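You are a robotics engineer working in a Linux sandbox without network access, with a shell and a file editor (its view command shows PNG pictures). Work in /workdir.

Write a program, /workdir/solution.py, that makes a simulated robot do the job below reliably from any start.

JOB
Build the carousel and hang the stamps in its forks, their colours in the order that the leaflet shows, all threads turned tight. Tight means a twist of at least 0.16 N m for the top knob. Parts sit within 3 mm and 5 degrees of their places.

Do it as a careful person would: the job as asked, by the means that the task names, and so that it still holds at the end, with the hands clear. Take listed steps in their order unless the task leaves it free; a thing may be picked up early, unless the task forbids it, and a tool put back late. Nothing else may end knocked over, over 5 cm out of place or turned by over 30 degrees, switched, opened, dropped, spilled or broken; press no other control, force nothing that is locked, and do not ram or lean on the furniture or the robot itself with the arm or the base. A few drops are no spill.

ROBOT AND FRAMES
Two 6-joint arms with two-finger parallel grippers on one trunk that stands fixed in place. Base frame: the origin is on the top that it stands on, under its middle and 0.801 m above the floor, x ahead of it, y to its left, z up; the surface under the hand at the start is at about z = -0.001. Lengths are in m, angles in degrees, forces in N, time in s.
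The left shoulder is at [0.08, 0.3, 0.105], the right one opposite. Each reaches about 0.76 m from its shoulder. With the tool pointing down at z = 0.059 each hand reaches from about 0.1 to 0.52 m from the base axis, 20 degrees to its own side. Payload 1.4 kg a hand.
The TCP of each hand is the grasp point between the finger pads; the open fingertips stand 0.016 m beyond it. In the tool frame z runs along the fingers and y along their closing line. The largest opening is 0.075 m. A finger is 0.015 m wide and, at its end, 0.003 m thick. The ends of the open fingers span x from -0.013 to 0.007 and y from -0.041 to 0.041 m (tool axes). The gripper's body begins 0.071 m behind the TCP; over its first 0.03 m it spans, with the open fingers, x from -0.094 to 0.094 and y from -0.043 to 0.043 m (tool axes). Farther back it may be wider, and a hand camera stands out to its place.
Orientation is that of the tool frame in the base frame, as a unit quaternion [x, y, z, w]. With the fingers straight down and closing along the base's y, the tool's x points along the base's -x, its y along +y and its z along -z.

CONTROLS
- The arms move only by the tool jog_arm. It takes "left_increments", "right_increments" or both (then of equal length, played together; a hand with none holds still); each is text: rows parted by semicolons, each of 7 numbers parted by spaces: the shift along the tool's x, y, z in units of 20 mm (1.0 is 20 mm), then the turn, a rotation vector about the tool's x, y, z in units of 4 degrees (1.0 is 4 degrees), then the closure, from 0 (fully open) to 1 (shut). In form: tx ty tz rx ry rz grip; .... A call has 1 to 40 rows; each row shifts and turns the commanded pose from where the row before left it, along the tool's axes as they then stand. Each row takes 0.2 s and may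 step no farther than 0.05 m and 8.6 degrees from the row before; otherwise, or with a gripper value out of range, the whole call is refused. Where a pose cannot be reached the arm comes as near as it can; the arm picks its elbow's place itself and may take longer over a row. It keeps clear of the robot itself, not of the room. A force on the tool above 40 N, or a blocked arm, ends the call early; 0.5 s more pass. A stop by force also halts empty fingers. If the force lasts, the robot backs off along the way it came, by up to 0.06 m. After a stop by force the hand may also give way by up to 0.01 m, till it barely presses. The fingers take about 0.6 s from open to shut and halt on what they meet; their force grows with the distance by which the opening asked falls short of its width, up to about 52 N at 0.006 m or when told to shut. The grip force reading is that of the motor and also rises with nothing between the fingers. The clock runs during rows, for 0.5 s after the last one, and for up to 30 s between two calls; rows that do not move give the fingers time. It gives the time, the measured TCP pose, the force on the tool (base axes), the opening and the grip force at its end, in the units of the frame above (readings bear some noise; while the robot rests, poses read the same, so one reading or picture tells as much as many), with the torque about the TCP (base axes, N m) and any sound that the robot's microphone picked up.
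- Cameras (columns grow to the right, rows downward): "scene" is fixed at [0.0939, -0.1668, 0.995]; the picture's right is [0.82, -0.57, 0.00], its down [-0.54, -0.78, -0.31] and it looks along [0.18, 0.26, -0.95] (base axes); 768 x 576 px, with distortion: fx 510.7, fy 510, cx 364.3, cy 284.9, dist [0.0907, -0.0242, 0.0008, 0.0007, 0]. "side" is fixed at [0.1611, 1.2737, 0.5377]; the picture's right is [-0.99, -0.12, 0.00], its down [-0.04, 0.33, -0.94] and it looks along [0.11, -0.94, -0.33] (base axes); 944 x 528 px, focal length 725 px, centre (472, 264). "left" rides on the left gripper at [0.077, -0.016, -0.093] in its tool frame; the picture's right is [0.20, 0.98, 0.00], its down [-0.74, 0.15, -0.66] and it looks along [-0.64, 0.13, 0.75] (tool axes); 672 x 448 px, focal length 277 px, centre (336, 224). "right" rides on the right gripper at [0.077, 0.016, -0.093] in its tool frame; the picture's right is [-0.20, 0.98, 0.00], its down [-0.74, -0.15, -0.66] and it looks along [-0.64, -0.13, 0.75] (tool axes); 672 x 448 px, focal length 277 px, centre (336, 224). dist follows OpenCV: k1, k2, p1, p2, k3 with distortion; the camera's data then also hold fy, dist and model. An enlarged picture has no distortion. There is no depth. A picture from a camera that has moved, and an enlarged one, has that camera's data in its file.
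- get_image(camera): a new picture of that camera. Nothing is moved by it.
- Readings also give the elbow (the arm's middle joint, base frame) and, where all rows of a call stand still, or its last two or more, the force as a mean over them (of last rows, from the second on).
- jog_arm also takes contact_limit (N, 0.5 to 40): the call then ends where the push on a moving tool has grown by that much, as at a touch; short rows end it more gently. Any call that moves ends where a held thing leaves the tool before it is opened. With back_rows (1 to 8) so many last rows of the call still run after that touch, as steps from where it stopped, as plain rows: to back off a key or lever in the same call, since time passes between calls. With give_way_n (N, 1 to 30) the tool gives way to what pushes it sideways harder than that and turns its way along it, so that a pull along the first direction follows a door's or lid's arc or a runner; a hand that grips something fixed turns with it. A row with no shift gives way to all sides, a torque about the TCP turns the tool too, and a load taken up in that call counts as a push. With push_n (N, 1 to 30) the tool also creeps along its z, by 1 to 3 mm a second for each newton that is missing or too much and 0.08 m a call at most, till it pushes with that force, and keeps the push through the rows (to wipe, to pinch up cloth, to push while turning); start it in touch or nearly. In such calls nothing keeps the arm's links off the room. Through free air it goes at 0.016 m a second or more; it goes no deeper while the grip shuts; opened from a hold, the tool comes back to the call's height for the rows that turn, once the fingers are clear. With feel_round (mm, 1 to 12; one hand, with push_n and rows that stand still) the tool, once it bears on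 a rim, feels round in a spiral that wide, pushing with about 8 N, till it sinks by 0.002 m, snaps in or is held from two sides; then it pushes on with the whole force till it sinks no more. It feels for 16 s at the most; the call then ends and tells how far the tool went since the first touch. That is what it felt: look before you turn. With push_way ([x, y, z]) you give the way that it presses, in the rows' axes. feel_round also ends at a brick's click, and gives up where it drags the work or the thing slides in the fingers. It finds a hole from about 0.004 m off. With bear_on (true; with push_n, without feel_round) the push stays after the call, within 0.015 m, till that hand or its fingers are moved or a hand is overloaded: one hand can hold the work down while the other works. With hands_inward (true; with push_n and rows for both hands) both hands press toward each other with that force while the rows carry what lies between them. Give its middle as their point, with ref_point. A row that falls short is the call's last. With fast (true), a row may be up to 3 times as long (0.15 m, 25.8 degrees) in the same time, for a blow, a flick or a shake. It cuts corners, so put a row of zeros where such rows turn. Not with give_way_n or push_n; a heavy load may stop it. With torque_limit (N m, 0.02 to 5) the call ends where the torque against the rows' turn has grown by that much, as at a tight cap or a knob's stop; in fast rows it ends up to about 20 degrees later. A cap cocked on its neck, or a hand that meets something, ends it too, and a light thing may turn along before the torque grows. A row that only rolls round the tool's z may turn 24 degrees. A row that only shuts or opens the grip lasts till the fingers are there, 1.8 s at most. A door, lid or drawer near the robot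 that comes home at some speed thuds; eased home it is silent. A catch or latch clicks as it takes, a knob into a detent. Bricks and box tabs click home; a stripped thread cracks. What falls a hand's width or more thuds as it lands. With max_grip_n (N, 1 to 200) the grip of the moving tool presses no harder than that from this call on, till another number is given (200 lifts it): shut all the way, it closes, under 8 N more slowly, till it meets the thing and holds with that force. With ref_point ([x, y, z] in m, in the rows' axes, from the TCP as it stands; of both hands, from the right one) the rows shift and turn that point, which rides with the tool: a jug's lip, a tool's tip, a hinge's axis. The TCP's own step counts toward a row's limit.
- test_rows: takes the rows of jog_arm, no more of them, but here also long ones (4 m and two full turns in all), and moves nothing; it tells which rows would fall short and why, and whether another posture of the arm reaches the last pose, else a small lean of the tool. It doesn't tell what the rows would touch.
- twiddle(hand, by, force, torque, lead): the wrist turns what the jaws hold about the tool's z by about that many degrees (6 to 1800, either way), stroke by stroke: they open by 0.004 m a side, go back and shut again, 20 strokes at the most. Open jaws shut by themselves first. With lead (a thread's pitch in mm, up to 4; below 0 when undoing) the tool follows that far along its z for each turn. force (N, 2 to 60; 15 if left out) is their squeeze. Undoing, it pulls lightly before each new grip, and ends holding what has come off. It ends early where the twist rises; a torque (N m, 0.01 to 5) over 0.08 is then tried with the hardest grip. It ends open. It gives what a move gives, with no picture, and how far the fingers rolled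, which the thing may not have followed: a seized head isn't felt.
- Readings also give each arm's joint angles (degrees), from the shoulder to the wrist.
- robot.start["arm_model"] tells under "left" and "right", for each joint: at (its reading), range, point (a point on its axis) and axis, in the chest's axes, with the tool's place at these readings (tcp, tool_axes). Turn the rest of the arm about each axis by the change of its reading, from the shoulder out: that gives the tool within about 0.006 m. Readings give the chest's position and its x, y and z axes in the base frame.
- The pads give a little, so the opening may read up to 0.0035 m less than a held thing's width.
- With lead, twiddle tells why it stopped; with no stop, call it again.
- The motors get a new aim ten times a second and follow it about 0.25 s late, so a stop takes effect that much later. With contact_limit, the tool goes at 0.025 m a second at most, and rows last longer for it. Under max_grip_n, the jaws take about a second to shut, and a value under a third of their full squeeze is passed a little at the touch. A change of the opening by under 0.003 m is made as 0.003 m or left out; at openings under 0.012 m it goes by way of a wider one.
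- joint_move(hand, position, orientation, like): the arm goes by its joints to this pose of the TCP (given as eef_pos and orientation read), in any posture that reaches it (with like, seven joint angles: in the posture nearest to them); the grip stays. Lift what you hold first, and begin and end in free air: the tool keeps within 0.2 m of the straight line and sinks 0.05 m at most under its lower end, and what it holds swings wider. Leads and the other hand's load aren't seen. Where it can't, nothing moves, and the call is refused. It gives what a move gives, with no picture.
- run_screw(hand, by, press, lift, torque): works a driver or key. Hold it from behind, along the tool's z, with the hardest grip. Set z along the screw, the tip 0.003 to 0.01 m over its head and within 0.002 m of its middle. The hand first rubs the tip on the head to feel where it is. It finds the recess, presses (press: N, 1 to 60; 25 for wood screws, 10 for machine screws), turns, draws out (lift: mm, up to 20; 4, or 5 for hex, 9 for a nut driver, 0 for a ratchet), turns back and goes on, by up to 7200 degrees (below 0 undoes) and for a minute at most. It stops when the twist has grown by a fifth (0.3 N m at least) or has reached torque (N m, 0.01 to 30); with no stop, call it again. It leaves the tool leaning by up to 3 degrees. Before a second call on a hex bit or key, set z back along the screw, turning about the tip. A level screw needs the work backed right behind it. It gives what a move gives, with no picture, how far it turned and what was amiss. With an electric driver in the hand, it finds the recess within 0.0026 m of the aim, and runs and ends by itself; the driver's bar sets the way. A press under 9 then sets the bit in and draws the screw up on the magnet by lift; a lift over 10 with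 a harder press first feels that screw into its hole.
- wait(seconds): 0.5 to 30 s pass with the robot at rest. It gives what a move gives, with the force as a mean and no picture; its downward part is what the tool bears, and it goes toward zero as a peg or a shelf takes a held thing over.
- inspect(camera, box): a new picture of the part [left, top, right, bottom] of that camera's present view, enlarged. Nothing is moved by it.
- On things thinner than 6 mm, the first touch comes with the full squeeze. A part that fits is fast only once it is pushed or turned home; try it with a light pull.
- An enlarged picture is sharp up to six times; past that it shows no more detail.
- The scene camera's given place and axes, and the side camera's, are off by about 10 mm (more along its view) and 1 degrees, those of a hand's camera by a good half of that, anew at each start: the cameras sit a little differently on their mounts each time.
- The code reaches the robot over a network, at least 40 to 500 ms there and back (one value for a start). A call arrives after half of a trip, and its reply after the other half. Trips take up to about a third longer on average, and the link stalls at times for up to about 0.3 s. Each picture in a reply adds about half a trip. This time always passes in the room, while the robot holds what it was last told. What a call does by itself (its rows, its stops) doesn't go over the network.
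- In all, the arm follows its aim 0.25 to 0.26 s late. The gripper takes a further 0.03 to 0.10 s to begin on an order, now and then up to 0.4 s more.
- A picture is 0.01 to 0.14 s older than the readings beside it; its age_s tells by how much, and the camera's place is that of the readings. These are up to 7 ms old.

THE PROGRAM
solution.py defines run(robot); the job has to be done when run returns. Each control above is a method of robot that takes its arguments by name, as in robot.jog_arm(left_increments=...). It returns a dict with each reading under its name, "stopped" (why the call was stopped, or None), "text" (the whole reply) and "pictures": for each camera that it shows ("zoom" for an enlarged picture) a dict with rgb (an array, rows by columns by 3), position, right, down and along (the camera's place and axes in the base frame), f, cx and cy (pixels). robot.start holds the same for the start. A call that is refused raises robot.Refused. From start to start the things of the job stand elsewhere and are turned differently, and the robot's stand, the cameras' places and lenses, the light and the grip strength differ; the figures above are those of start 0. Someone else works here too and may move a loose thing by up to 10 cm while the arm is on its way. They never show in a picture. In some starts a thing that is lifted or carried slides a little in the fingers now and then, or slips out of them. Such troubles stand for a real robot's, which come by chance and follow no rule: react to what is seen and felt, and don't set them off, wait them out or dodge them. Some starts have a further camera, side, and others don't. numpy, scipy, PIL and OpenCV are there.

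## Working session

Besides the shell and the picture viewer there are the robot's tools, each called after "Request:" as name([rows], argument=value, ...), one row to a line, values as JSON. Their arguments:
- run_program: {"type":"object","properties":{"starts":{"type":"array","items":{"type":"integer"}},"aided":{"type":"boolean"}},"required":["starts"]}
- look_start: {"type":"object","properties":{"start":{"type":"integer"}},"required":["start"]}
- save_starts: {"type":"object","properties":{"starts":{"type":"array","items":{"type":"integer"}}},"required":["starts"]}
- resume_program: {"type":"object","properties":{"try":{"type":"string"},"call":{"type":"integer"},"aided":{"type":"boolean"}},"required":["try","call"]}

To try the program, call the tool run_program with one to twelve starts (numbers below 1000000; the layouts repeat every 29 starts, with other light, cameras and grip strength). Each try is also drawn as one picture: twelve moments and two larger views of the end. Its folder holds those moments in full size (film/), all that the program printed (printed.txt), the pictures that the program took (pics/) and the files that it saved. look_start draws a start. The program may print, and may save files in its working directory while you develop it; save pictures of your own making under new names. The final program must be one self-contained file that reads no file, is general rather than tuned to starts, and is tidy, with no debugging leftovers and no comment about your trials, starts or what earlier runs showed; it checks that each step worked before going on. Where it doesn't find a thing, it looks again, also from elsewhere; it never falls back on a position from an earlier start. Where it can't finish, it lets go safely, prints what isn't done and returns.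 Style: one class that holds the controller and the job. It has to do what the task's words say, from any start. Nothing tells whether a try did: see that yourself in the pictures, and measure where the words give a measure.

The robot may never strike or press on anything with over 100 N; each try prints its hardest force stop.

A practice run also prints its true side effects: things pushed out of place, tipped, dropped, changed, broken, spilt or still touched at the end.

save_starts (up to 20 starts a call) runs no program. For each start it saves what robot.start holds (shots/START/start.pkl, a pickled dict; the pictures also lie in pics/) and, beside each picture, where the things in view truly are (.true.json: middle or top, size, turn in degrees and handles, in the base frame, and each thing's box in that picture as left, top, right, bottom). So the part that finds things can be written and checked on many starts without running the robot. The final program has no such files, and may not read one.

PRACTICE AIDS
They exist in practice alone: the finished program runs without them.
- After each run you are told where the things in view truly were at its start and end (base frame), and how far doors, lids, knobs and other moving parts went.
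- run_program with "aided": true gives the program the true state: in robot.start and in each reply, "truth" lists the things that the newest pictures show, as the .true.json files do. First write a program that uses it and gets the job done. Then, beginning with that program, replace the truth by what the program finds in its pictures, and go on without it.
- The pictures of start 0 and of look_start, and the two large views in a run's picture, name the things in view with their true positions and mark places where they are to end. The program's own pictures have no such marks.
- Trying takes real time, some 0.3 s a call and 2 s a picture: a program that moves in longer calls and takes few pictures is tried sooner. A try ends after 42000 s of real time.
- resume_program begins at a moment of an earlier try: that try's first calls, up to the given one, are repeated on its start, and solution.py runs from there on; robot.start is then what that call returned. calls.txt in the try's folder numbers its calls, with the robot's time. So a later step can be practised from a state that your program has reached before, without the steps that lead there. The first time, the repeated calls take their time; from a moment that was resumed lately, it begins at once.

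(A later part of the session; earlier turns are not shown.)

```bash
cd /workdir && wc -l src/*.py && cat src/50_handle.py
```

```text
   293 src/00_head.py
   194 src/10_shapes.py
   177 src/20_vision.py
   262 src/22_search.py
   128 src/25_calib.py
   290 src/30_motion.py
   234 src/40_sense.py
   474 src/50_handle.py
   184 src/60_job.py
  2236 total

    # ------------------------------------------------------------------- planning

    def stack_height(self):
        return BOSS + sum(STACK[thing.kind] for thing in self.held_by(self.foot))

    def rod_goals(self, thing):
        """Where a part may be let go on the rod: as low as the gripper's body allows."""
        height, period = self.stack_height(), KINDS[thing.kind].period or 10
        falls = [ROD_TOP - 0.004 - height] if thing.kind == "knob" else np.arange(0.001, 0.056, 0.006)
        first = bearing(self.foot.pose[:3, 3] - arm_base("left")) + period / 2
        return [Record(pose=shift(self.foot.pose[:3, 3] + (height + fall) * UP) @ turn(UP, first + yaw),
                       cost=fall / 0.01 + abs(wrap(yaw, period)) / 10, spin=0,
                       entry=(ROD_TOP + 0.018 - height - fall) * UP, exit=(0.06, 0.005))
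                for yaw in range(0, 360, 10) for fall in falls if height + fall < ROD_TOP - 0.003]

    def fork_goals(self, stamp):
        """Where a stamp may be hung, each with the spin that its wheel needs beforehand."""
        wheel = self.part(stamp.kind.replace("stamp", "wheel"))
        colours, period = self.order[wheel.kind], KINDS[wheel.kind].period
        forks, spins, goals = range(0, 360, period), [0], []
        for other in self.held_by(wheel):
            steps = colours.index(stamp.paint) - colours.index(other.paint)
            forks, spins = [other.fork + steps * period], range(-150, 181, 30)
        bother = 30 if isinstance(stamp.holder, str) else 4
        for fork, spin, side in product(forks, spins, (90, -90)):
            seat = shift(FORK_RADIUS[wheel.kind] * heading(fork) + (PLATE - UNDER_HEAD) * UP)
            seat = seat @ turn(UP, fork + side)
            frame = upright(self.pose_of(wheel)) @ turn(UP, spin)
            goals.append(Record(pose=frame @ seat, cost=bother * bool(spin) + abs(spin) / 50, spin=spin,
                                entry=0.034 * frame[:3, :3] @ heading(fork) + RAISED * UP,
                                exit=(0.025, 0.03), wheel=wheel, fork=fork, seat=seat))
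        return goals

    def goals(self, thing):
        return self.rod_goals(thing) if thing.kind in STACK else self.fork_goals(thing)

    def plan(self, thing, goals, any_grip=True):
        """The best hand, grasp and goal for bringing a thing to one of the goals, or None."""
        if isinstance(thing.holder, str):
            return self.plan_with(thing, goals, thing.grip, [(0, 0, self.tool(thing.holder), thing.pose)])
        pose = self.pose_of(thing)
        plans = (self.plan_with(thing, goals, grip, grasps_for(thing.kind, pose, grip))
                 for grip in grips_for(thing.kind, pose)[:None if any_grip and not thing.holder else 1])
        return next(filter(None, plans), None)

    def plan_with(self, thing, goals, grip, ways):
        @lru_cache(maxsize=None)
        def obstacles(hand, spin):
            body = goals[0].wheel if spin else self.foot
            with self.supposing(body, body.holder, self.pose_of(body) @ turn(UP, spin)):
                return self.obstacles(hand, [thing], True)

        @lru_cache(maxsize=None)
        def crowding(hand, joints, opening, spin, grasp):
            load = grasp is not None and Record(kind=thing.kind, pose=grasps[grasp])
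            gap = self.clearance(hand, np.array(joints), obstacles(hand, spin), opening, load)
            return (max(0.018 - gap, 0) / 0.007) ** 2 if gap > (0.003 if held else 0.0055) else np.inf

        held, best = isinstance(thing.holder, str), Record(cost=np.inf)
        reaches = lru_cache(maxsize=None)(self.reaches)
        grasp_costs, openings, tools, grasps = map(np.array, zip(*ways))
        taking = np.array([picking_path(tool) for tool in tools])
        seats = np.array([goal.pose for goal in goals]) @ inv(grasps)[:, None]
        entries = np.array([shift(goal.entry) for goal in goals])
        placing = np.stack([seats, entries @ seats, withdrawn(seats, *goals[0].exit)], 2)
        goal_costs = obliqueness(seats, entries[:, :3, 3]) + [goal.cost for goal in goals]
        for hand in [thing.holder] if held else [hand for hand in SIDE if not self.load(hand)]:
            take, place = self.joints_for(hand, taking), self.joints_for(hand, placing)
            costs = (strain(place, 4 * held) + self.dislike(hand, place)).max(-1) + goal_costs
            if not held:
                costs += (grasp_costs + (strain(take) + self.dislike(hand, take)).max(-1))[:, None]
            for i, j in zip(*np.unravel_index(np.argsort(costs, axis=None), costs.shape)):
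                cost = costs[i, j]
                if cost >= best.cost:
                    break
                checks = [(joints, openings[i], 0, None) for joints in take[i] if not held]
                checks += [(joints, grip.width + RELEASE, goals[j].spin, grasp)
                           for joints, grasp in zip(place[i, j], (None, i, None))]
                for joints, *state in checks:
                    if cost < best.cost:
                        cost += crowding(hand, tuple(joints.round(1)), *state)
                if cost < best.cost and (held or all(reaches(hand, tuple(joints)) for joints in take[i, ::-1])):
                    best = Record(cost=cost, hand=hand, thing=thing, tool=tools[i], grasp=grasps[i],
                                  grip=grip, opening=openings[i], goal=goals[j])
        return best if best.cost < np.inf else None

    # -------------------------------------------------------------------- picking

    def see(self, hand, thing):
        """Measure a thing with a hand's camera. Tell whether it was there."""
        shape = shape_of(thing.kind)
        point = apply(self.pose_of(thing), shape.middle)
        return bool(self.measure([hand], thing, [], point, min(shape.size + 0.018, 0.075)))

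    def pick(self, plan, lift=0.04):
        """Take a thing as planned and lift it."""
        hand, thing, arm, grip = plan.hand, plan.thing, self.arms[plan.hand], plan.grip
        thing.grip = grip
        self.rest(OTHER[hand])
        self.go(hand, self.joints_for(hand, picking_path(plan.tool)[0]), plan.opening)
        self.put(thing, thing.holder, plan.tool @ plan.grasp)
        spot = apply(self.pose_of(thing), grip.height * UP)
        for stage in (1, 2):
            if not self.see(hand, thing):
                thing.misses.append(apply(self.pose_of(thing), KINDS[thing.kind].spot * UP))
                raise RuntimeError(f"the {thing.name} is not where it was")
            path = picking_path(shift(apply(self.pose_of(thing), grip.height * UP) - spot) @ plan.tool)
            arm.way_out = path[stage - 1::-1]
            if not self.steer(hand, path[stage], slack=3 - stage):
                raise RuntimeError(f"the hand met something on its way to the {thing.name}")
        self.set_opening(hand, 0)
        if not self.holds(hand, thing):
            self.set_opening(hand, plan.opening)
            raise RuntimeError(f"the fingers missed the {thing.name}")
        self.put(thing, hand, self.pose_of(thing))
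        thing.misses, arm.way_out = [], [shift(lift * UP) @ path[2]]
        self.back_out(hand)
        if not self.see(hand, thing):
            raise RuntimeError(f"the {thing.name} lies askew in the fingers")

    def let_go(self, hand, goal):
        self.release(hand)
        self.arms[hand].way_out = [withdrawn(self.tool(hand), *goal.exit)]
        self.back_out(hand)

    @contextmanager
    def placing(self, thing, goal):
        """Carry a thing to a goal's entry, and let go at the end, also where it slipped in by itself."""
        hand = thing.holder
        self.rest(OTHER[hand])
        self.go(hand, self.joints_for(hand, shift(goal.entry) @ goal.pose @ inv(thing.pose)))
        try:
            yield hand
        except RuntimeError:
            if self.load(hand):
                raise
        self.let_go(hand, goal)

    # ------------------------------------------------------------ parts on the rod

    def watch(self, hand, point):
        """Bring a free hand's camera to where it sees a point from nearby."""
        outward = SIDE[hand] * bearing(point - arm_base(hand))
        obstacles, distance, choices = self.obstacles(hand), norm((point - arm_base(hand))[:2]), []
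        for gap, aside, tilt in product((0.15, 0.19, 0.23, 0.11), (0, 15, -15, 30, -30, 42), (48, 40, 56)):
            joints = posture(hand, outward + aside, max(distance - gap, 0.15), point[2] + 0.035, tilt)
            room = self.clearance(hand, joints, obstacles, FULL_OPENING)
            if joint_margin(joints) > 4 and room > 0.02:
                cost = abs(gap - 0.16) / 0.03 + abs(aside) / 20 + abs(tilt - 47) / 20 + max(0.04 - room, 0) / 0.004
                choices.append((cost + self.dislike(hand, joints), tuple(joints)))
        for _, joints in sorted(choices)[:6]:
            with suppress(RuntimeError):
                return self.go(hand, np.array(joints), FULL_OPENING)

    def on_axis(self, thing, height):
        """The tool's pose that holds its load on the rod's axis at a height."""
        on_foot = upright(inv(self.foot.pose) @ self.pose_of(thing))
        on_foot[:3, 3] = height * UP
        return self.foot.pose @ on_foot @ inv(thing.pose)

    def sight_rod(self, hand, thing):
        """Measure a held part against the rod's top, and return its pose in the foot's frame."""
        below = self.held_by(self.foot) if thing.kind == "knob" else []
        parts = [self.foot] + [other for other in below if other.kind == "small wheel"]
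        seen = self.measure([hand, OTHER[hand]], thing, parts, apply(self.foot.pose, ROD_TOP * UP), 0.055)
        if thing not in seen or len(seen) < 2:
            raise RuntimeError(f"the {thing.name} is not seen at the rod")
        return inv(self.foot.pose) @ self.pose_of(thing)

    def centre_over_rod(self, hand, thing):
        """Bring a held part's bore right over the rod's top."""
        for number in range(8):
            seen = self.sight_rod(hand, thing)
            if number and norm(seen[:2, 3]) < (0.7 + 0.1 * number) * MM and lean(seen) < 1.2:
                return
            self.steer(hand, self.on_axis(thing, ROD_TOP + 0.005), 0.003)
        raise RuntimeError(f"the {thing.name} does not come to rest over the rod")

    def rub_on(self, hand, thing):
        """Ease a part that has caught on the rod, and rub it lightly to and fro till it drops on."""
        height = self.height_of(thing)
        self.glide(hand, self.on_axis(thing, height + 0.001))
        for number in range(10):
            tool = shift((0.0025 + 0.0002 * number) * heading(205 * number)) @ self.on_axis(thing, height)
            self.play(hand, [pressing(hand, self.joints_for(hand, tool), 1.2)], 0.001)
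            if self.height_of(thing) < height - 0.0012:
                break

    def let_down(self, hand, thing, low, stride):
        """Lower a part along the rod, and free it where it catches. Tell whether it went."""
        for ahead, aside in WIGGLES:
            left, high = self.tool(hand)[:3, 1], self.height_of(thing)
            wiggle = shift((aside * left + ahead * np.cross(left, UP)) * MM)
            for height in np.linspace(high, low, int(abs(high - low) / stride) + 2)[1:]:
                goal = wiggle @ self.on_axis(thing, height)
                went = self.glide(hand, goal, stride / 2)
                if not went or self.height_of(thing) > height + 0.0025 + stride / 6:
                    self.rub_on(hand, thing)
                    break
            else:
                return True
        return False

    def slide_on(self, thing, goal):
        """Put a held part over the rod and let it down to its place."""
        low = (goal.pose - self.foot.pose)[2, 3]
        with self.placing(thing, goal) as hand:
            self.watch(OTHER[hand], apply(self.foot.pose, ROD_TOP * UP))
            self.centre_over_rod(hand, thing)
            self.arms[hand].way_out = [shift(0.012 * UP) @ self.tool(hand)]
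            self.let_down(hand, thing, max(low, ROD_TOP - 0.008), 0.0035)
            seen = self.sight_rod(hand, thing)
            if seen[2, 3] > max(low, ROD_TOP - 0.006) + 0.003 or norm(seen[:2, 3]) > 0.0025:
                raise RuntimeError(f"the {thing.name} did not go over the rod")
            for height, stride in ((SHOULDER - 0.006, 0.0035), (low, 0.015)):
                if low < ROD_TOP - 0.008 and not self.let_down(hand, thing, max(low, height), stride):
                    if self.height_of(thing) > min(low + 0.02, SHOULDER - 0.004):
                        raise RuntimeError(f"the {thing.name} sticks on the rod")
        self.put_on_rod(thing, ROD_TOP - 0.005 if thing.kind == "knob" else self.stack_height())
        self.confirm_on_rod([hand, OTHER[hand]], thing)

    def put_on_rod(self, thing, height):
        self.put(thing, self.foot, upright(self.pose_of(thing)))
        thing.pose[:3, 3] = height * UP

    def confirm_on_rod(self, cameras, thing):
        """Check that one of the cameras sees a part on the rod where it is believed to sit."""
        height, thing.doubtful = thing.pose[2, 3], True
        for camera in cameras:
            view = self.look(camera, apply(self.pose_of(thing), STACK[thing.kind] * UP), 0.055)
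            match = self.match(view, thing)
            if match.score > 0.52 and norm(match.step[:3]) < 0.009 and lean(match.pose) < 6:
                self.put(thing, self.foot, match.pose)
                self.put_on_rod(thing, height)
                thing.doubtful = False
                return
        raise RuntimeError(f"the {thing.name} is not in its place")

    # ------------------------------------------------------------------- the knob

    def at_knob(self, facing, tilt, up=0):
        point = apply(self.pose_of(self.part("knob")), (GRIPS["knob"].height + up) * UP)
        return tool_pose(point, facing, tilt) @ inv(shift(GRIPS["knob"].point))

    def best_stroke(self):
        """The hand, the tilt and the clockwise facings of the longest stroke on the knob."""
        strokes = []
        for hand, tilt in product(SIDE, (28, 34, 40, 46)):
            obstacles = self.obstacles(hand, [self.part("knob")], True)
            middle, facings = bearing(self.foot.pose[:3, 3] - arm_base(hand)), set()
            for way in (1, -1):
                for facing in middle + way * np.arange(0, 61, 7.5):
                    joints, above = (self.joints_for(hand, self.at_knob(facing, tilt, up)) for up in (0, 0.03))
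                    if (min(joint_margin(joints), joint_margin(above) + 5) < 8
                            or self.clearance(hand, joints, obstacles, 0.04) < 0.012):
                        break
                    facings.add(facing)
            reach = norm(self.foot.pose[:3, 3] - arm_base(hand))
            strokes.append((len(facings) - tilt / 20 - 5 * reach, hand, tilt, sorted(facings)[::-1]))
        _, hand, tilt, facings = max(strokes)
        if len(facings) < 5:
            raise RuntimeError("the knob cannot be reached for turning")
        return hand, tilt, facings

    def thread_left(self, hand):
        """Measure the carousel's place, and how high the knob still stands over the small wheel."""
        knob, wheel = self.part("knob"), self.part("small wheel")
        seen = self.measure([hand], knob, [wheel], apply(self.foot.pose, 0.195 * UP), 0.055)
        self.put_on_rod(knob, knob.pose[2, 3])
        if len(seen) < 2:
            raise RuntimeError("the knob is not seen on the rod")
        return knob.pose[2, 3] - self.stack_height()

    def stroke(self, hand, tilt, facings, push, rows):
        """Grip the knob and turn it, pressing down so that the foot stays put.

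        Return the twists that were read, one for every so many rows.
        """
        knob, twists = self.part("knob"), []
        self.steer(hand, self.at_knob(facings[0], tilt), slack=1.4)
        self.set_opening(hand, 0)
        gripped = self.holds(hand, knob)
        postures = [self.joints_for(hand, self.at_knob(facing, tilt)) for facing in facings]
        if gripped:
            self.play(hand, [pressing(hand, postures[0], push)], 0.005)
            for first in range(1, len(postures), rows):
                self.play(hand, [pressing(hand, joints, push) for joints in postures[first:first + rows]], 0.06)
                twists.append(self.reply[hand + "_torque"][2])
            self.play(hand, postures[-1:], 0.005)
        self.set_opening(hand, IDLE_OPENING)
        if not gripped:
            raise RuntimeError("the fingers missed the knob")
        return twists

    def screw_down(self):
        """Turn the knob home, stroke by stroke, till it takes well over the twist asked for."""
        hand, tilt, facings = self.best_stroke()
        arm, running = self.arms[hand], []
        self.rest(OTHER[hand])
        self.go(hand, self.joints_for(hand, self.at_knob(facings[0], tilt, 0.03)))
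        arm.way_out = [self.tool(hand)]
        for number in range(70):
            left = self.thread_left(hand)
            if len(running) > 3 and running[-1] > np.percentile(running, 40) + 0.75 * TIGHT:
                slowly = np.linspace(facings[0], facings[0] - 18, 7)
                twist = np.median(self.stroke(hand, tilt, slowly, 11, 1)[2:]) - np.percentile(running, 40)
                self.glide(hand, self.at_knob(facings[0], tilt))
                if twist > 1.6 * TIGHT:
                    self.tight = min(left, self.thread_left(hand)) < 0.002
                    break
            running += self.stroke(hand, tilt, facings, 6, len(facings) if left > 0.0015 else 4)
            self.play(hand, [self.joints_for(hand, self.at_knob(facing, tilt)) for facing in facings[::-1]], 0.06)
        self.back_out(hand)
        if not self.tight:
            raise RuntimeError("the knob does not go tight")

    # ------------------------------------------------------------------ the stamps

    def at_fork(self, stamp, goal, out, up):
        """The tool's pose that holds a stamp so far outside and above its seat."""
        wheel = self.pose_of(goal.wheel)
        head = upright(wheel @ goal.seat @ shift(UNDER_HEAD * UP))
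        away = out * unit(wheel[:3, :3] @ heading(goal.fork) * (1, 1, 0)) + up * UP
        return shift(away) @ head @ shift(-UNDER_HEAD * UP) @ inv(stamp.pose)

    def sight_fork(self, hand, stamp, goal):
        """Measure a stamp against its wheel, and return the step from its seat to where it is."""
        seat = goal.seat @ shift(UNDER_HEAD * UP)
        point = (apply(self.pose_of(stamp), 0.036 * UP) * 2 + self.pose_of(goal.wheel)[:3, 3]) / 3
        if len(self.measure([hand], stamp, [goal.wheel], point, 0.07)) < 2:
            raise RuntimeError(f"the {stamp.name} is not seen at the {goal.wheel.name}")
        return offset(seat, inv(self.pose_of(goal.wheel)) @ self.pose_of(stamp) @ shift(UNDER_HEAD * UP))

    def lower_into_fork(self, hand, stamp, goal):
        self.arms[hand].way_out = [self.at_fork(stamp, goal, out, RAISED) for out in (0, 0.034)]
        self.sight_fork(hand, stamp, goal)
        self.steer(hand, self.at_fork(stamp, goal, SEATED, 0.003), 0.003)
        self.glide(hand, self.at_fork(stamp, goal, SEATED, 0.0005), 0.002)

    def put_in_fork(self, stamp, goal):
        self.put(stamp, goal.wheel, self.pose_of(stamp))
        stamp.fork, stamp.doubtful = goal.fork, True

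    def confirm_hung(self, hand, stamp, goal):
        """Check that a stamp hangs in its fork. It stays doubtful if it needs setting straight."""
        miss = self.sight_fork(hand, stamp, goal)
        if norm(miss[:3]) > 0.016:
            raise RuntimeError(f"the {stamp.name} is not in its fork")
        sight = apply(stamp.pose, UNDER_HEAD * UP) - (inv(self.pose_of(goal.wheel)) @ self.camera_pose(hand))[:3, 3]
        outward = (miss[:3] - sight * miss[2] / min(sight[2], -0.03)) @ heading(goal.fork)
        errors = np.r_[outward / 0.0025, norm(miss[:3]) / 0.006, norm(miss[3:5]) / 4, abs(miss[5]) / 3.3]
        stamp.doubtful = errors.max() > 1 + 0.15 * stamp.rounds
        stamp.rounds += stamp.doubtful

    def hang(self, stamp, goal):
        """Slide a held stamp's neck into its fork from outside, and let its head down on it."""
        with self.placing(stamp, goal) as hand:
            for _ in range(2):
                if abs(self.sight_fork(hand, stamp, goal)[:3] @ heading(goal.fork + 90)) > 0.016:
                    raise RuntimeError(f"the {goal.wheel.name} has turned")
                self.steer(hand, self.at_fork(stamp, goal, 0.025, RAISED), 0.004)
            self.arms[hand].way_out = [self.tool(hand)]
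            self.glide(hand, self.at_fork(stamp, goal, 0.0015, RAISED), 0.003)
            self.lower_into_fork(hand, stamp, goal)
        self.put_in_fork(stamp, goal)
        self.confirm_hung(hand, stamp, goal)

    def lead_round(self, stamps, spin):
        """Take one of the hanging stamps, spin its wheel by it and set it straight in its fork."""
        plans = [self.plan(stamp, [goal for goal in self.fork_goals(stamp)
                                   if goal.spin == spin and goal.seat[:3, 0] @ stamp.pose[:3, 0] > 0])
                 for stamp in stamps]
        plan = min(filter(None, plans), key=lambda plan: plan.cost, default=None)
        if plan is None:
            return False
        hand, stamp, goal = plan.hand, plan.thing, plan.goal
        try:
            self.pick(plan, 0.005)
            self.sight_fork(hand, stamp, goal)
            start, axis = self.at_fork(stamp, goal, 0.0025, 0.005), self.foot.pose[:3, 3]
            self.play(hand, [self.joints_for(hand, turn(UP, angle, axis) @ start)
                             for angle in np.linspace(0, spin, abs(spin) // 3 + 1)])
            place = (inv(self.pose_of(goal.wheel)) @ self.pose_of(stamp))[:3, 3]
            goal.wheel.pose = goal.wheel.pose @ turn(UP, bearing(place) - goal.fork)
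            self.lower_into_fork(hand, stamp, goal)
        finally:
            self.let_go(hand, goal)
            self.put_in_fork(stamp, goal)
        self.confirm_hung(hand, stamp, goal)
        return True

    # ------------------------------------------------------------- setting aside

    def free_places(self, thing):
        """The best places on the work top that look flat and have room, each after its cost."""
        size = shape_of(thing.kind).size
        grid = np.array(list(product(np.arange(0.16, 0.42, 0.02), np.arange(-0.42, 0.5, 0.02), [0.0])))
        tree = cKDTree(np.vstack([apply(self.pose_of(other), shape_of(other.kind).cloud)[:, :2]
                                  for other in self.known() if other is not thing]))
        room = np.min([tree.query(grid[:, :2])[0], norm(grid - self.foot.pose[:3, 3], axis=1) - 0.09]
                      + [distance_to(self.fixtures, grid + up * UP) for up in (0, 0.13)], 0) - size
        self.park()
        view = self.look("scene", np.array([0.28, 0.04, 0]), 0.5)
        width = 2 * int((size + 0.012) * view.f / view.distance) + 1
        disc = cv2.getStructuringElement(cv2.MORPH_ELLIPSE, (width, width))
        contrast = sample(cv2.dilate(np.sqrt(view.tensor[..., 2]), disc), project(view, grid)[None])[0]
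        costs = (np.maximum(0.1 - room, 0) / 0.015 + norm(grid - (0.25, 0, 0), axis=1) / 0.08
                 + np.minimum(contrast, 0.12) / 0.01)
        places = []
        for k in np.argsort(costs):
            if room[k] > 0.015 and all(norm(grid[k] - other) > 0.08 for _, other in places):
                places.append((costs[k], grid[k]))
        return places[:6]

    def table_goals(self, thing, places, rest):
        """The ways to set a thing down at the places. To lay it costs as much more as to stand it up."""
        goals, lying = [], is_lying(rest)
        for (cost, place), yaw in product(places, range(0, 360, 20 if lying else 10)):
            goals.append(table_goal(shift(place + BOARD * UP) @ turn(UP, yaw) @ rest, cost))
            if lying:
                with self.supposing(thing, None, goals[-1].pose):
                    plan = self.plan(thing, self.table_goals(thing, [(0, place)], np.eye(4)), False)
                goals[-1].cost += plan.cost if plan else 30
        return goals

    def set_aside(self, thing, to_be_fitted=False):
        """Stand a thing at a free place, if asked at one from which it can be fitted.

        What cannot be stood up at once is laid there. Tell whether it could be done.
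        """
        def fits_from(place):
            with self.supposing(thing, None, shift(place)):
                return self.plan(thing, self.goals(thing)) if to_be_fitted else self.stays_in_reach(thing)

        if not thing.holder and not self.can_lift(thing):
            return False
        places = self.free_places(thing)
        places = [pair for pair in places if fits_from(pair[1])] or places * bool(thing.holder)
        kind, pose = thing.kind, self.pose_of(thing)
        tipped = turn(self.frame_of(thing.holder)[:3, 1], -90 * (lean(pose) > 140)) @ pose
        for rest in (np.eye(4), nearest_rest(kind, tipped), set_down(kind, pose)) if places else ():
            goals = self.table_goals(thing, places, rest)
            plan = self.plan(thing, goals)
            if plan:
                if not thing.holder:
                    self.pick(plan)
                self.put_down(thing, (self.plan(thing, goals) or plan).goal)
                return True
        return False

    def can_lift(self, thing):
        return bool(self.plan(thing, [table_goal(self.pose_of(thing), 0, 0)]))

    def stays_in_reach(self, thing):
        """Whether a loose thing can still be lifted when the carousel has grown to its full size."""
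        sweep = self.new_thing("sweep", None)
        sweep.pose = self.foot.pose
        try:
            return self.can_lift(thing)
        finally:
            self.things.remove(sweep)

    def put_down(self, thing, goal):
        """Lower a held thing till the work top bears it, and let go."""
        with self.placing(thing, goal) as hand:
            self.see(hand, thing)
            for height in np.arange(0.005, -0.015, -0.002):
                tool = shift(height * UP) @ goal.pose @ inv(thing.pose)
                self.glide(hand, tool, 0.005)
                if height < 0 and self.tool(hand)[2, 3] > tool[2, 3] + 0.0025:
                    break
        if not self.see(hand, thing):
            raise RuntimeError(f"the {thing.name} did not stay where it was put")
```

```bash
cd /workdir && cat src/30_motion.py
```

```text
class CarouselBuilder:
    """The controller and the job. A step that goes wrong raises RuntimeError and is tried anew."""

    def __init__(self, robot):
        self.robot, self.reply = robot, robot.start
        self.arms = {}
        for hand in SIDE:
            mount = inv(self.told_pose(hand)) @ picture_pose(robot.start["pictures"][hand])
            self.arms[hand] = Record(aim=self.joints(hand), opening=FULL_OPENING,
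                                     offsets=np.zeros(6), stand=np.eye(4), told_mount=mount,
                                     mount=mount, way_out=[], errand=parked(hand), setbacks=[])
        self.scene_error = np.eye(4)
        self.fixtures, self.floor, self.caution = robot_fixtures(), 0.09, 0.045
        self.things, self.unseen, self.unchecked, self.order, self.tight = [], [], [], {}, False
        self.foot = self.new_thing("foot", "bottle green")

    def new_thing(self, kind, paint):
        name = f"{paint} stamp" if "stamp" in kind else kind
        thing = Record(number=len(self.things), name=name, kind=kind, paint=paint, pose=None,
                       grip=GRIPS.get(kind), holder=None, fork=None, doubtful=False, rounds=0, moves=0, misses=[])
        self.things.append(thing)
        return thing

    # ------------------------------------------------------------- the arms' state

    def told_pose(self, hand):
        pose = shift(self.reply[hand + "_eef_pos"])
        pose[:3, :3] = Rotation.from_quat(self.reply[hand + "_orientation"]).as_matrix()
        return pose

    def joints(self, hand):
        return arm_joints(hand, self.told_pose(hand))

    def frames(self, hand, joints):
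        return self.arms[hand].stand @ arm_frames(hand, joints + self.arms[hand].offsets)[0]

    def tool(self, hand):
        return self.frames(hand, self.joints(hand))[-1]

    def joints_for(self, hand, tool):
        return arm_joints(hand, inv(self.arms[hand].stand) @ tool) - self.arms[hand].offsets

    def width(self, hand):
        return self.reply[hand + "_width"]

    def load(self, hand):
        return next((thing for thing in self.things if thing.holder == hand), None)

    # ----------------------------------------------------------- the things' state

    def frame_of(self, holder):
        """The pose of what holds a thing: a hand, another thing or, with None, the work top."""
        if holder is None:
            return np.eye(4)
        return self.tool(holder) if isinstance(holder, str) else self.pose_of(holder)

    def pose_of(self, thing):
        return self.frame_of(thing.holder) @ thing.pose

    def height_of(self, thing):
        return (self.pose_of(thing) - self.foot.pose)[2, 3]

    def put(self, thing, holder, pose):
        """Note where a thing is and what holds it."""
        thing.holder, thing.pose = holder, inv(self.frame_of(holder)) @ pose

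    def known(self):
        return [thing for thing in self.things if thing.pose is not None]

    def part(self, kind):
        return next(thing for thing in self.things if thing.kind == kind)

    def held_by(self, holder):
        return [thing for thing in self.things if thing.holder == holder]

    def fitted(self):
        return [thing for thing in self.things if isinstance(thing.holder, Record)]

    def loose(self):
        return [thing for thing in self.held_by(None) if thing is not self.foot]

    @contextmanager
    def supposing(self, thing, holder, pose):
        """Take a thing to be elsewhere for a moment."""
        before = thing.holder, thing.pose
        self.put(thing, holder, pose)
        yield
        thing.holder, thing.pose = before

    # ------------------------------------------------------------------ clearance

    def obstacles(self, hand, without=(), working=False):
        """What a hand has to keep clear of.

        At work the other arm makes way, and the fingers may go down to the top.
        """
        clouds = [apply(self.pose_of(thing), shape_of(thing.kind).cloud) for thing in self.known()
                  if thing.holder != hand and thing not in without]
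        frames = self.frames(OTHER[hand], parked(OTHER[hand]) if working else self.joints(OTHER[hand]))
        near, far = link_balls(frames)
        gripper = moved_balls(frames[-1], gripper_balls(OTHER[hand], self.arms[OTHER[hand]].opening))
        balls = np.vstack([near, far, gripper[gripper[:, 3] > 0], gripper[gripper[:, 3] < 0][::12]])
        return Record(tree=cKDTree(np.vstack(clouds + [-UP])), balls=balls,
                      floors=(BOARD, -1) if working else (self.floor, self.floor))

    def clearance(self, hand, joints, obstacles, opening=None, load=None):
        """The least gap between an arm in a posture, with its load, and anything else."""
        frames = self.frames(hand, joints)
        if opening is None:
            opening = load.grip.width if load else self.arms[hand].opening
        balls = gripper_balls(hand, opening)
        if load:
            points = apply(load.pose, shape_of(load.kind).cloud[::7])
            balls = np.vstack([balls, np.c_[points, np.zeros(len(points))]])
        near, far = link_balls(frames)
        balls = np.vstack([far, moved_balls(frames[-1], balls)])
        centres, radii = balls[:, :3], balls[:, 3]
        own = (cdist(centres, near[:, :3]) - near[:, 3]).min(1) + 0.004
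        own[:len(far)] = 1
        others = np.min([obstacles.tree.query(centres, eps=0.1, distance_upper_bound=0.06 + self.caution)[0],
                         (cdist(centres, obstacles.balls[:, :3]) - obstacles.balls[:, 3]).min(1) - 0.01,
                         distance_to(self.fixtures, centres)], 0)
        height = centres[:, 2] - np.where(radii > 0, *obstacles.floors)
        return (np.min([own, others - self.caution, height], 0) - radii).min()

    def route(self, hand, goal, margin=MARGIN):
        """Postures that lead clear of everything to the goal, or None."""
        load, obstacles = self.load(hand), self.obstacles(hand)
        nodes = [self.joints(hand), goal]
        ends = [(end, self.clearance(hand, end, obstacles, load=load)) for end in nodes]
        for end in nodes[:2]:
            tool = self.frames(hand, end)[-1]
            back = -heading(bearing(-tool[:3, 0]))
            for away, up in ((0, 0.04), (0, 0.1), (0.05, 0.05), (0.1, 0.03), (0.1, 0.12), (0, 0.18)):
                nodes.append(self.joints_for(hand, shift(away * back + up * UP) @ tool))
        for outward, shape in product(-np.linspace(nodes[0][0], goal[0], 3), WAYPOINTS):
            nodes.append(posture(hand, outward, *shape))
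        nodes = nodes[:2] + [np.clip(node, *(JOINT_RANGE + (4, -4)).T) for node in nodes[2:]]

        @lru_cache(maxsize=None)
        def free(i, j):
            share, length = 0, travel(nodes[i], nodes[j]) + 1e-6
            while share < 1:
                joints = nodes[i] + share * (nodes[j] - nodes[i])
                needed = min([margin] + [gap - 1.5 * MM + margin * travel(end, joints) / 0.075
                                         for end, gap in ends])
                spare = self.clearance(hand, joints, obstacles, load=load) - needed
                if spare < 0:
                    return False
                share += np.clip(0.7 * spare, 0.008, 0.03) / length
            return True

        lengths = np.array([[travel(a, b) + 0.03 for b in nodes] for a in nodes])
        while True:
            way, before = [1], dijkstra(lengths, indices=0, return_predecessors=True)[1]
            if before[1] < 0:
                return None
            while way[0]:
                way.insert(0, before[way[0]])
            legs, postures = list(zip(way, way[1:])), [nodes[k] for k in way[1:]]
            passed = next((k for k, leg in enumerate(legs) if not free(*leg)), len(legs))
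            if passed == len(legs):
                passed = self.permitted(hand, postures)
            if passed == len(legs):
                return postures
            lengths[legs[passed]] = lengths[legs[passed][::-1]] = np.inf

    def test(self, hand, postures):
        """What the robot has to say against going through the postures."""
        arm = self.arms[hand]
        steps = steps_through(hand, [arm.aim, *postures])
        return self.robot.test_rows(**increments(hand, steps, arm.opening))["text"]

    def permitted(self, hand, postures):
        """How many of the postures an arm gets to, as the robot keeps clear of itself."""
        count, starts = 40 // len(postures), [self.arms[hand].aim] + postures
        aims = np.vstack([np.linspace(a, b, count + 1)[1:] for a, b in zip(starts, postures)])
        short = re.search(r"fall short: row (\d+)", self.test(hand, aims))
        return (int(short[1]) - 1) // count if short else len(postures)

    def reaches(self, hand, joints):
        """Whether the robot lets an arm stand in a posture, which it is asked where that is near it."""
        place = self.frames(hand, joints)[-1, :3, 3]
        return place[0] > 0.23 or "no clear posture" not in self.test(hand, [joints])

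    def dislike(self, hand, joints):
        """The cost of postures near those in which something has gone wrong."""
        return sum((3 * np.exp(-(travel(joints, other) / 0.07) ** 2) for other in self.arms[hand].setbacks),
                   np.zeros(joints.shape[:-1]))

    # --------------------------------------------------------------------- motion

    def play(self, hand, postures, stride=0.035):
        """Move through the postures, by about stride a row. Tell whether the move was completed."""
        arm, steps, completed = self.arms[hand], [], True
        for goal in postures:
            count = max(travel(arm.aim, goal) / stride, 1)
            while True:
                leg = steps_through(hand, np.linspace(arm.aim, goal, round(count) + 1))
                if norm(leg[:, :3], axis=1).max() < 0.048 and norm(leg[:, 3:], axis=1).max() < 8.3:
                    break
                count = 1.15 * count + 1
            steps, arm.aim = [*steps, *leg], goal
        while steps and completed:
            self.reply = self.robot.jog_arm(**increments(hand, steps[:40], arm.opening))
            steps, completed = steps[40:], not (self.reply["stopped"] or "out of reach" in self.reply["text"])
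        if not completed:
            arm.aim = self.joints(hand)
        thing = self.load(hand)
        if thing and not self.holds(hand, thing):
            self.release(hand)
            raise RuntimeError(f"the {thing.name} slipped out of the fingers")
        return completed

    def back_out(self, hand):
        """Leave a narrow place by the way that was noted on going in."""
        arm = self.arms[hand]
        while arm.way_out:
            self.glide(hand, arm.way_out.pop(0), 0.006)

    def go(self, hand, goal, opening=IDLE_OPENING):
        """Travel through free air to a posture, with the fingers so far open if they are empty."""
        arm = self.arms[hand]
        self.back_out(hand)
        arm.errand = goal
        if not self.load(hand) and opening != arm.opening:
            if opening < arm.opening:
                self.set_opening(hand, opening)
            arm.opening = opening
        elif travel(arm.aim, goal) < 0.01:
            return
        postures = self.route(hand, goal) or self.route(hand, goal, MARGIN / 3)
        if postures is None:
            raise RuntimeError(f"the {hand} arm has no free way")
        if not self.play(hand, postures):
            raise RuntimeError(f"the {hand} arm was stopped on its way")
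        self.settle(hand, 0.7)

    def rest(self, hand, berth=PARKING[0]):
        """Swing an arm out of the way, but not beyond the work top if it holds something."""
        self.go(hand, posture(hand, *(CARRYING if self.load(hand) else berth)))

    def park(self, berth=PARKING[0]):
        for hand in SIDE:
            self.rest(hand, berth)

    def glide(self, hand, goal, stride=0.008):
        """Move the tool straight to a pose. Tell whether the move was completed."""
        arm = self.arms[hand]
        start = self.frames(hand, arm.aim)[-1]
        step = offset(start, goal)
        count = int(max(norm(step[:3]) / stride, norm(step[3:]) / 5)) + 1
        postures = [self.joints_for(hand, nudge(start, step * (k + 1) / count)) for k in range(count)]
        if min(map(joint_margin, postures)) < -1:
            raise RuntimeError(f"the {hand} arm cannot reach")
        return self.play(hand, postures)

    def steer(self, hand, goal, stride=0.008, slack=1):
        """Glide to a pose till the soft joints come to rest there. Tell whether they did."""
        for _ in range(4):
            if not self.glide(hand, goal, stride):
                return False
            self.settle(hand, 0.45)
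            miss = offset(self.tool(hand), goal)
            if norm(miss / (MM, MM, 1.6 * MM, 1, 1, 1)) < slack:
                break
        return norm(miss[:3]) < 3 * MM

    def settle(self, hand, share):
        """Learn from where the joints have come to rest what they are truly aiming at."""
        arm = self.arms[hand]
        arm.aim = arm.aim + share * (self.joints(hand) - arm.aim)

    def set_opening(self, hand, opening):
        arm = self.arms[hand]
        arm.opening = opening
        self.play(hand, [arm.aim])

    def holds(self, hand, thing):
        return -0.007 < self.width(hand) - thing.grip.width < 0.009

    def release(self, hand):
        """Open the fingers a little, and leave the load where it is."""
        thing = self.load(hand)
        if thing:
            self.put(thing, None, self.pose_of(thing))
            self.arms[hand].way_out = []
            self.set_opening(hand, max(thing.grip.width, self.width(hand)) + RELEASE)
```

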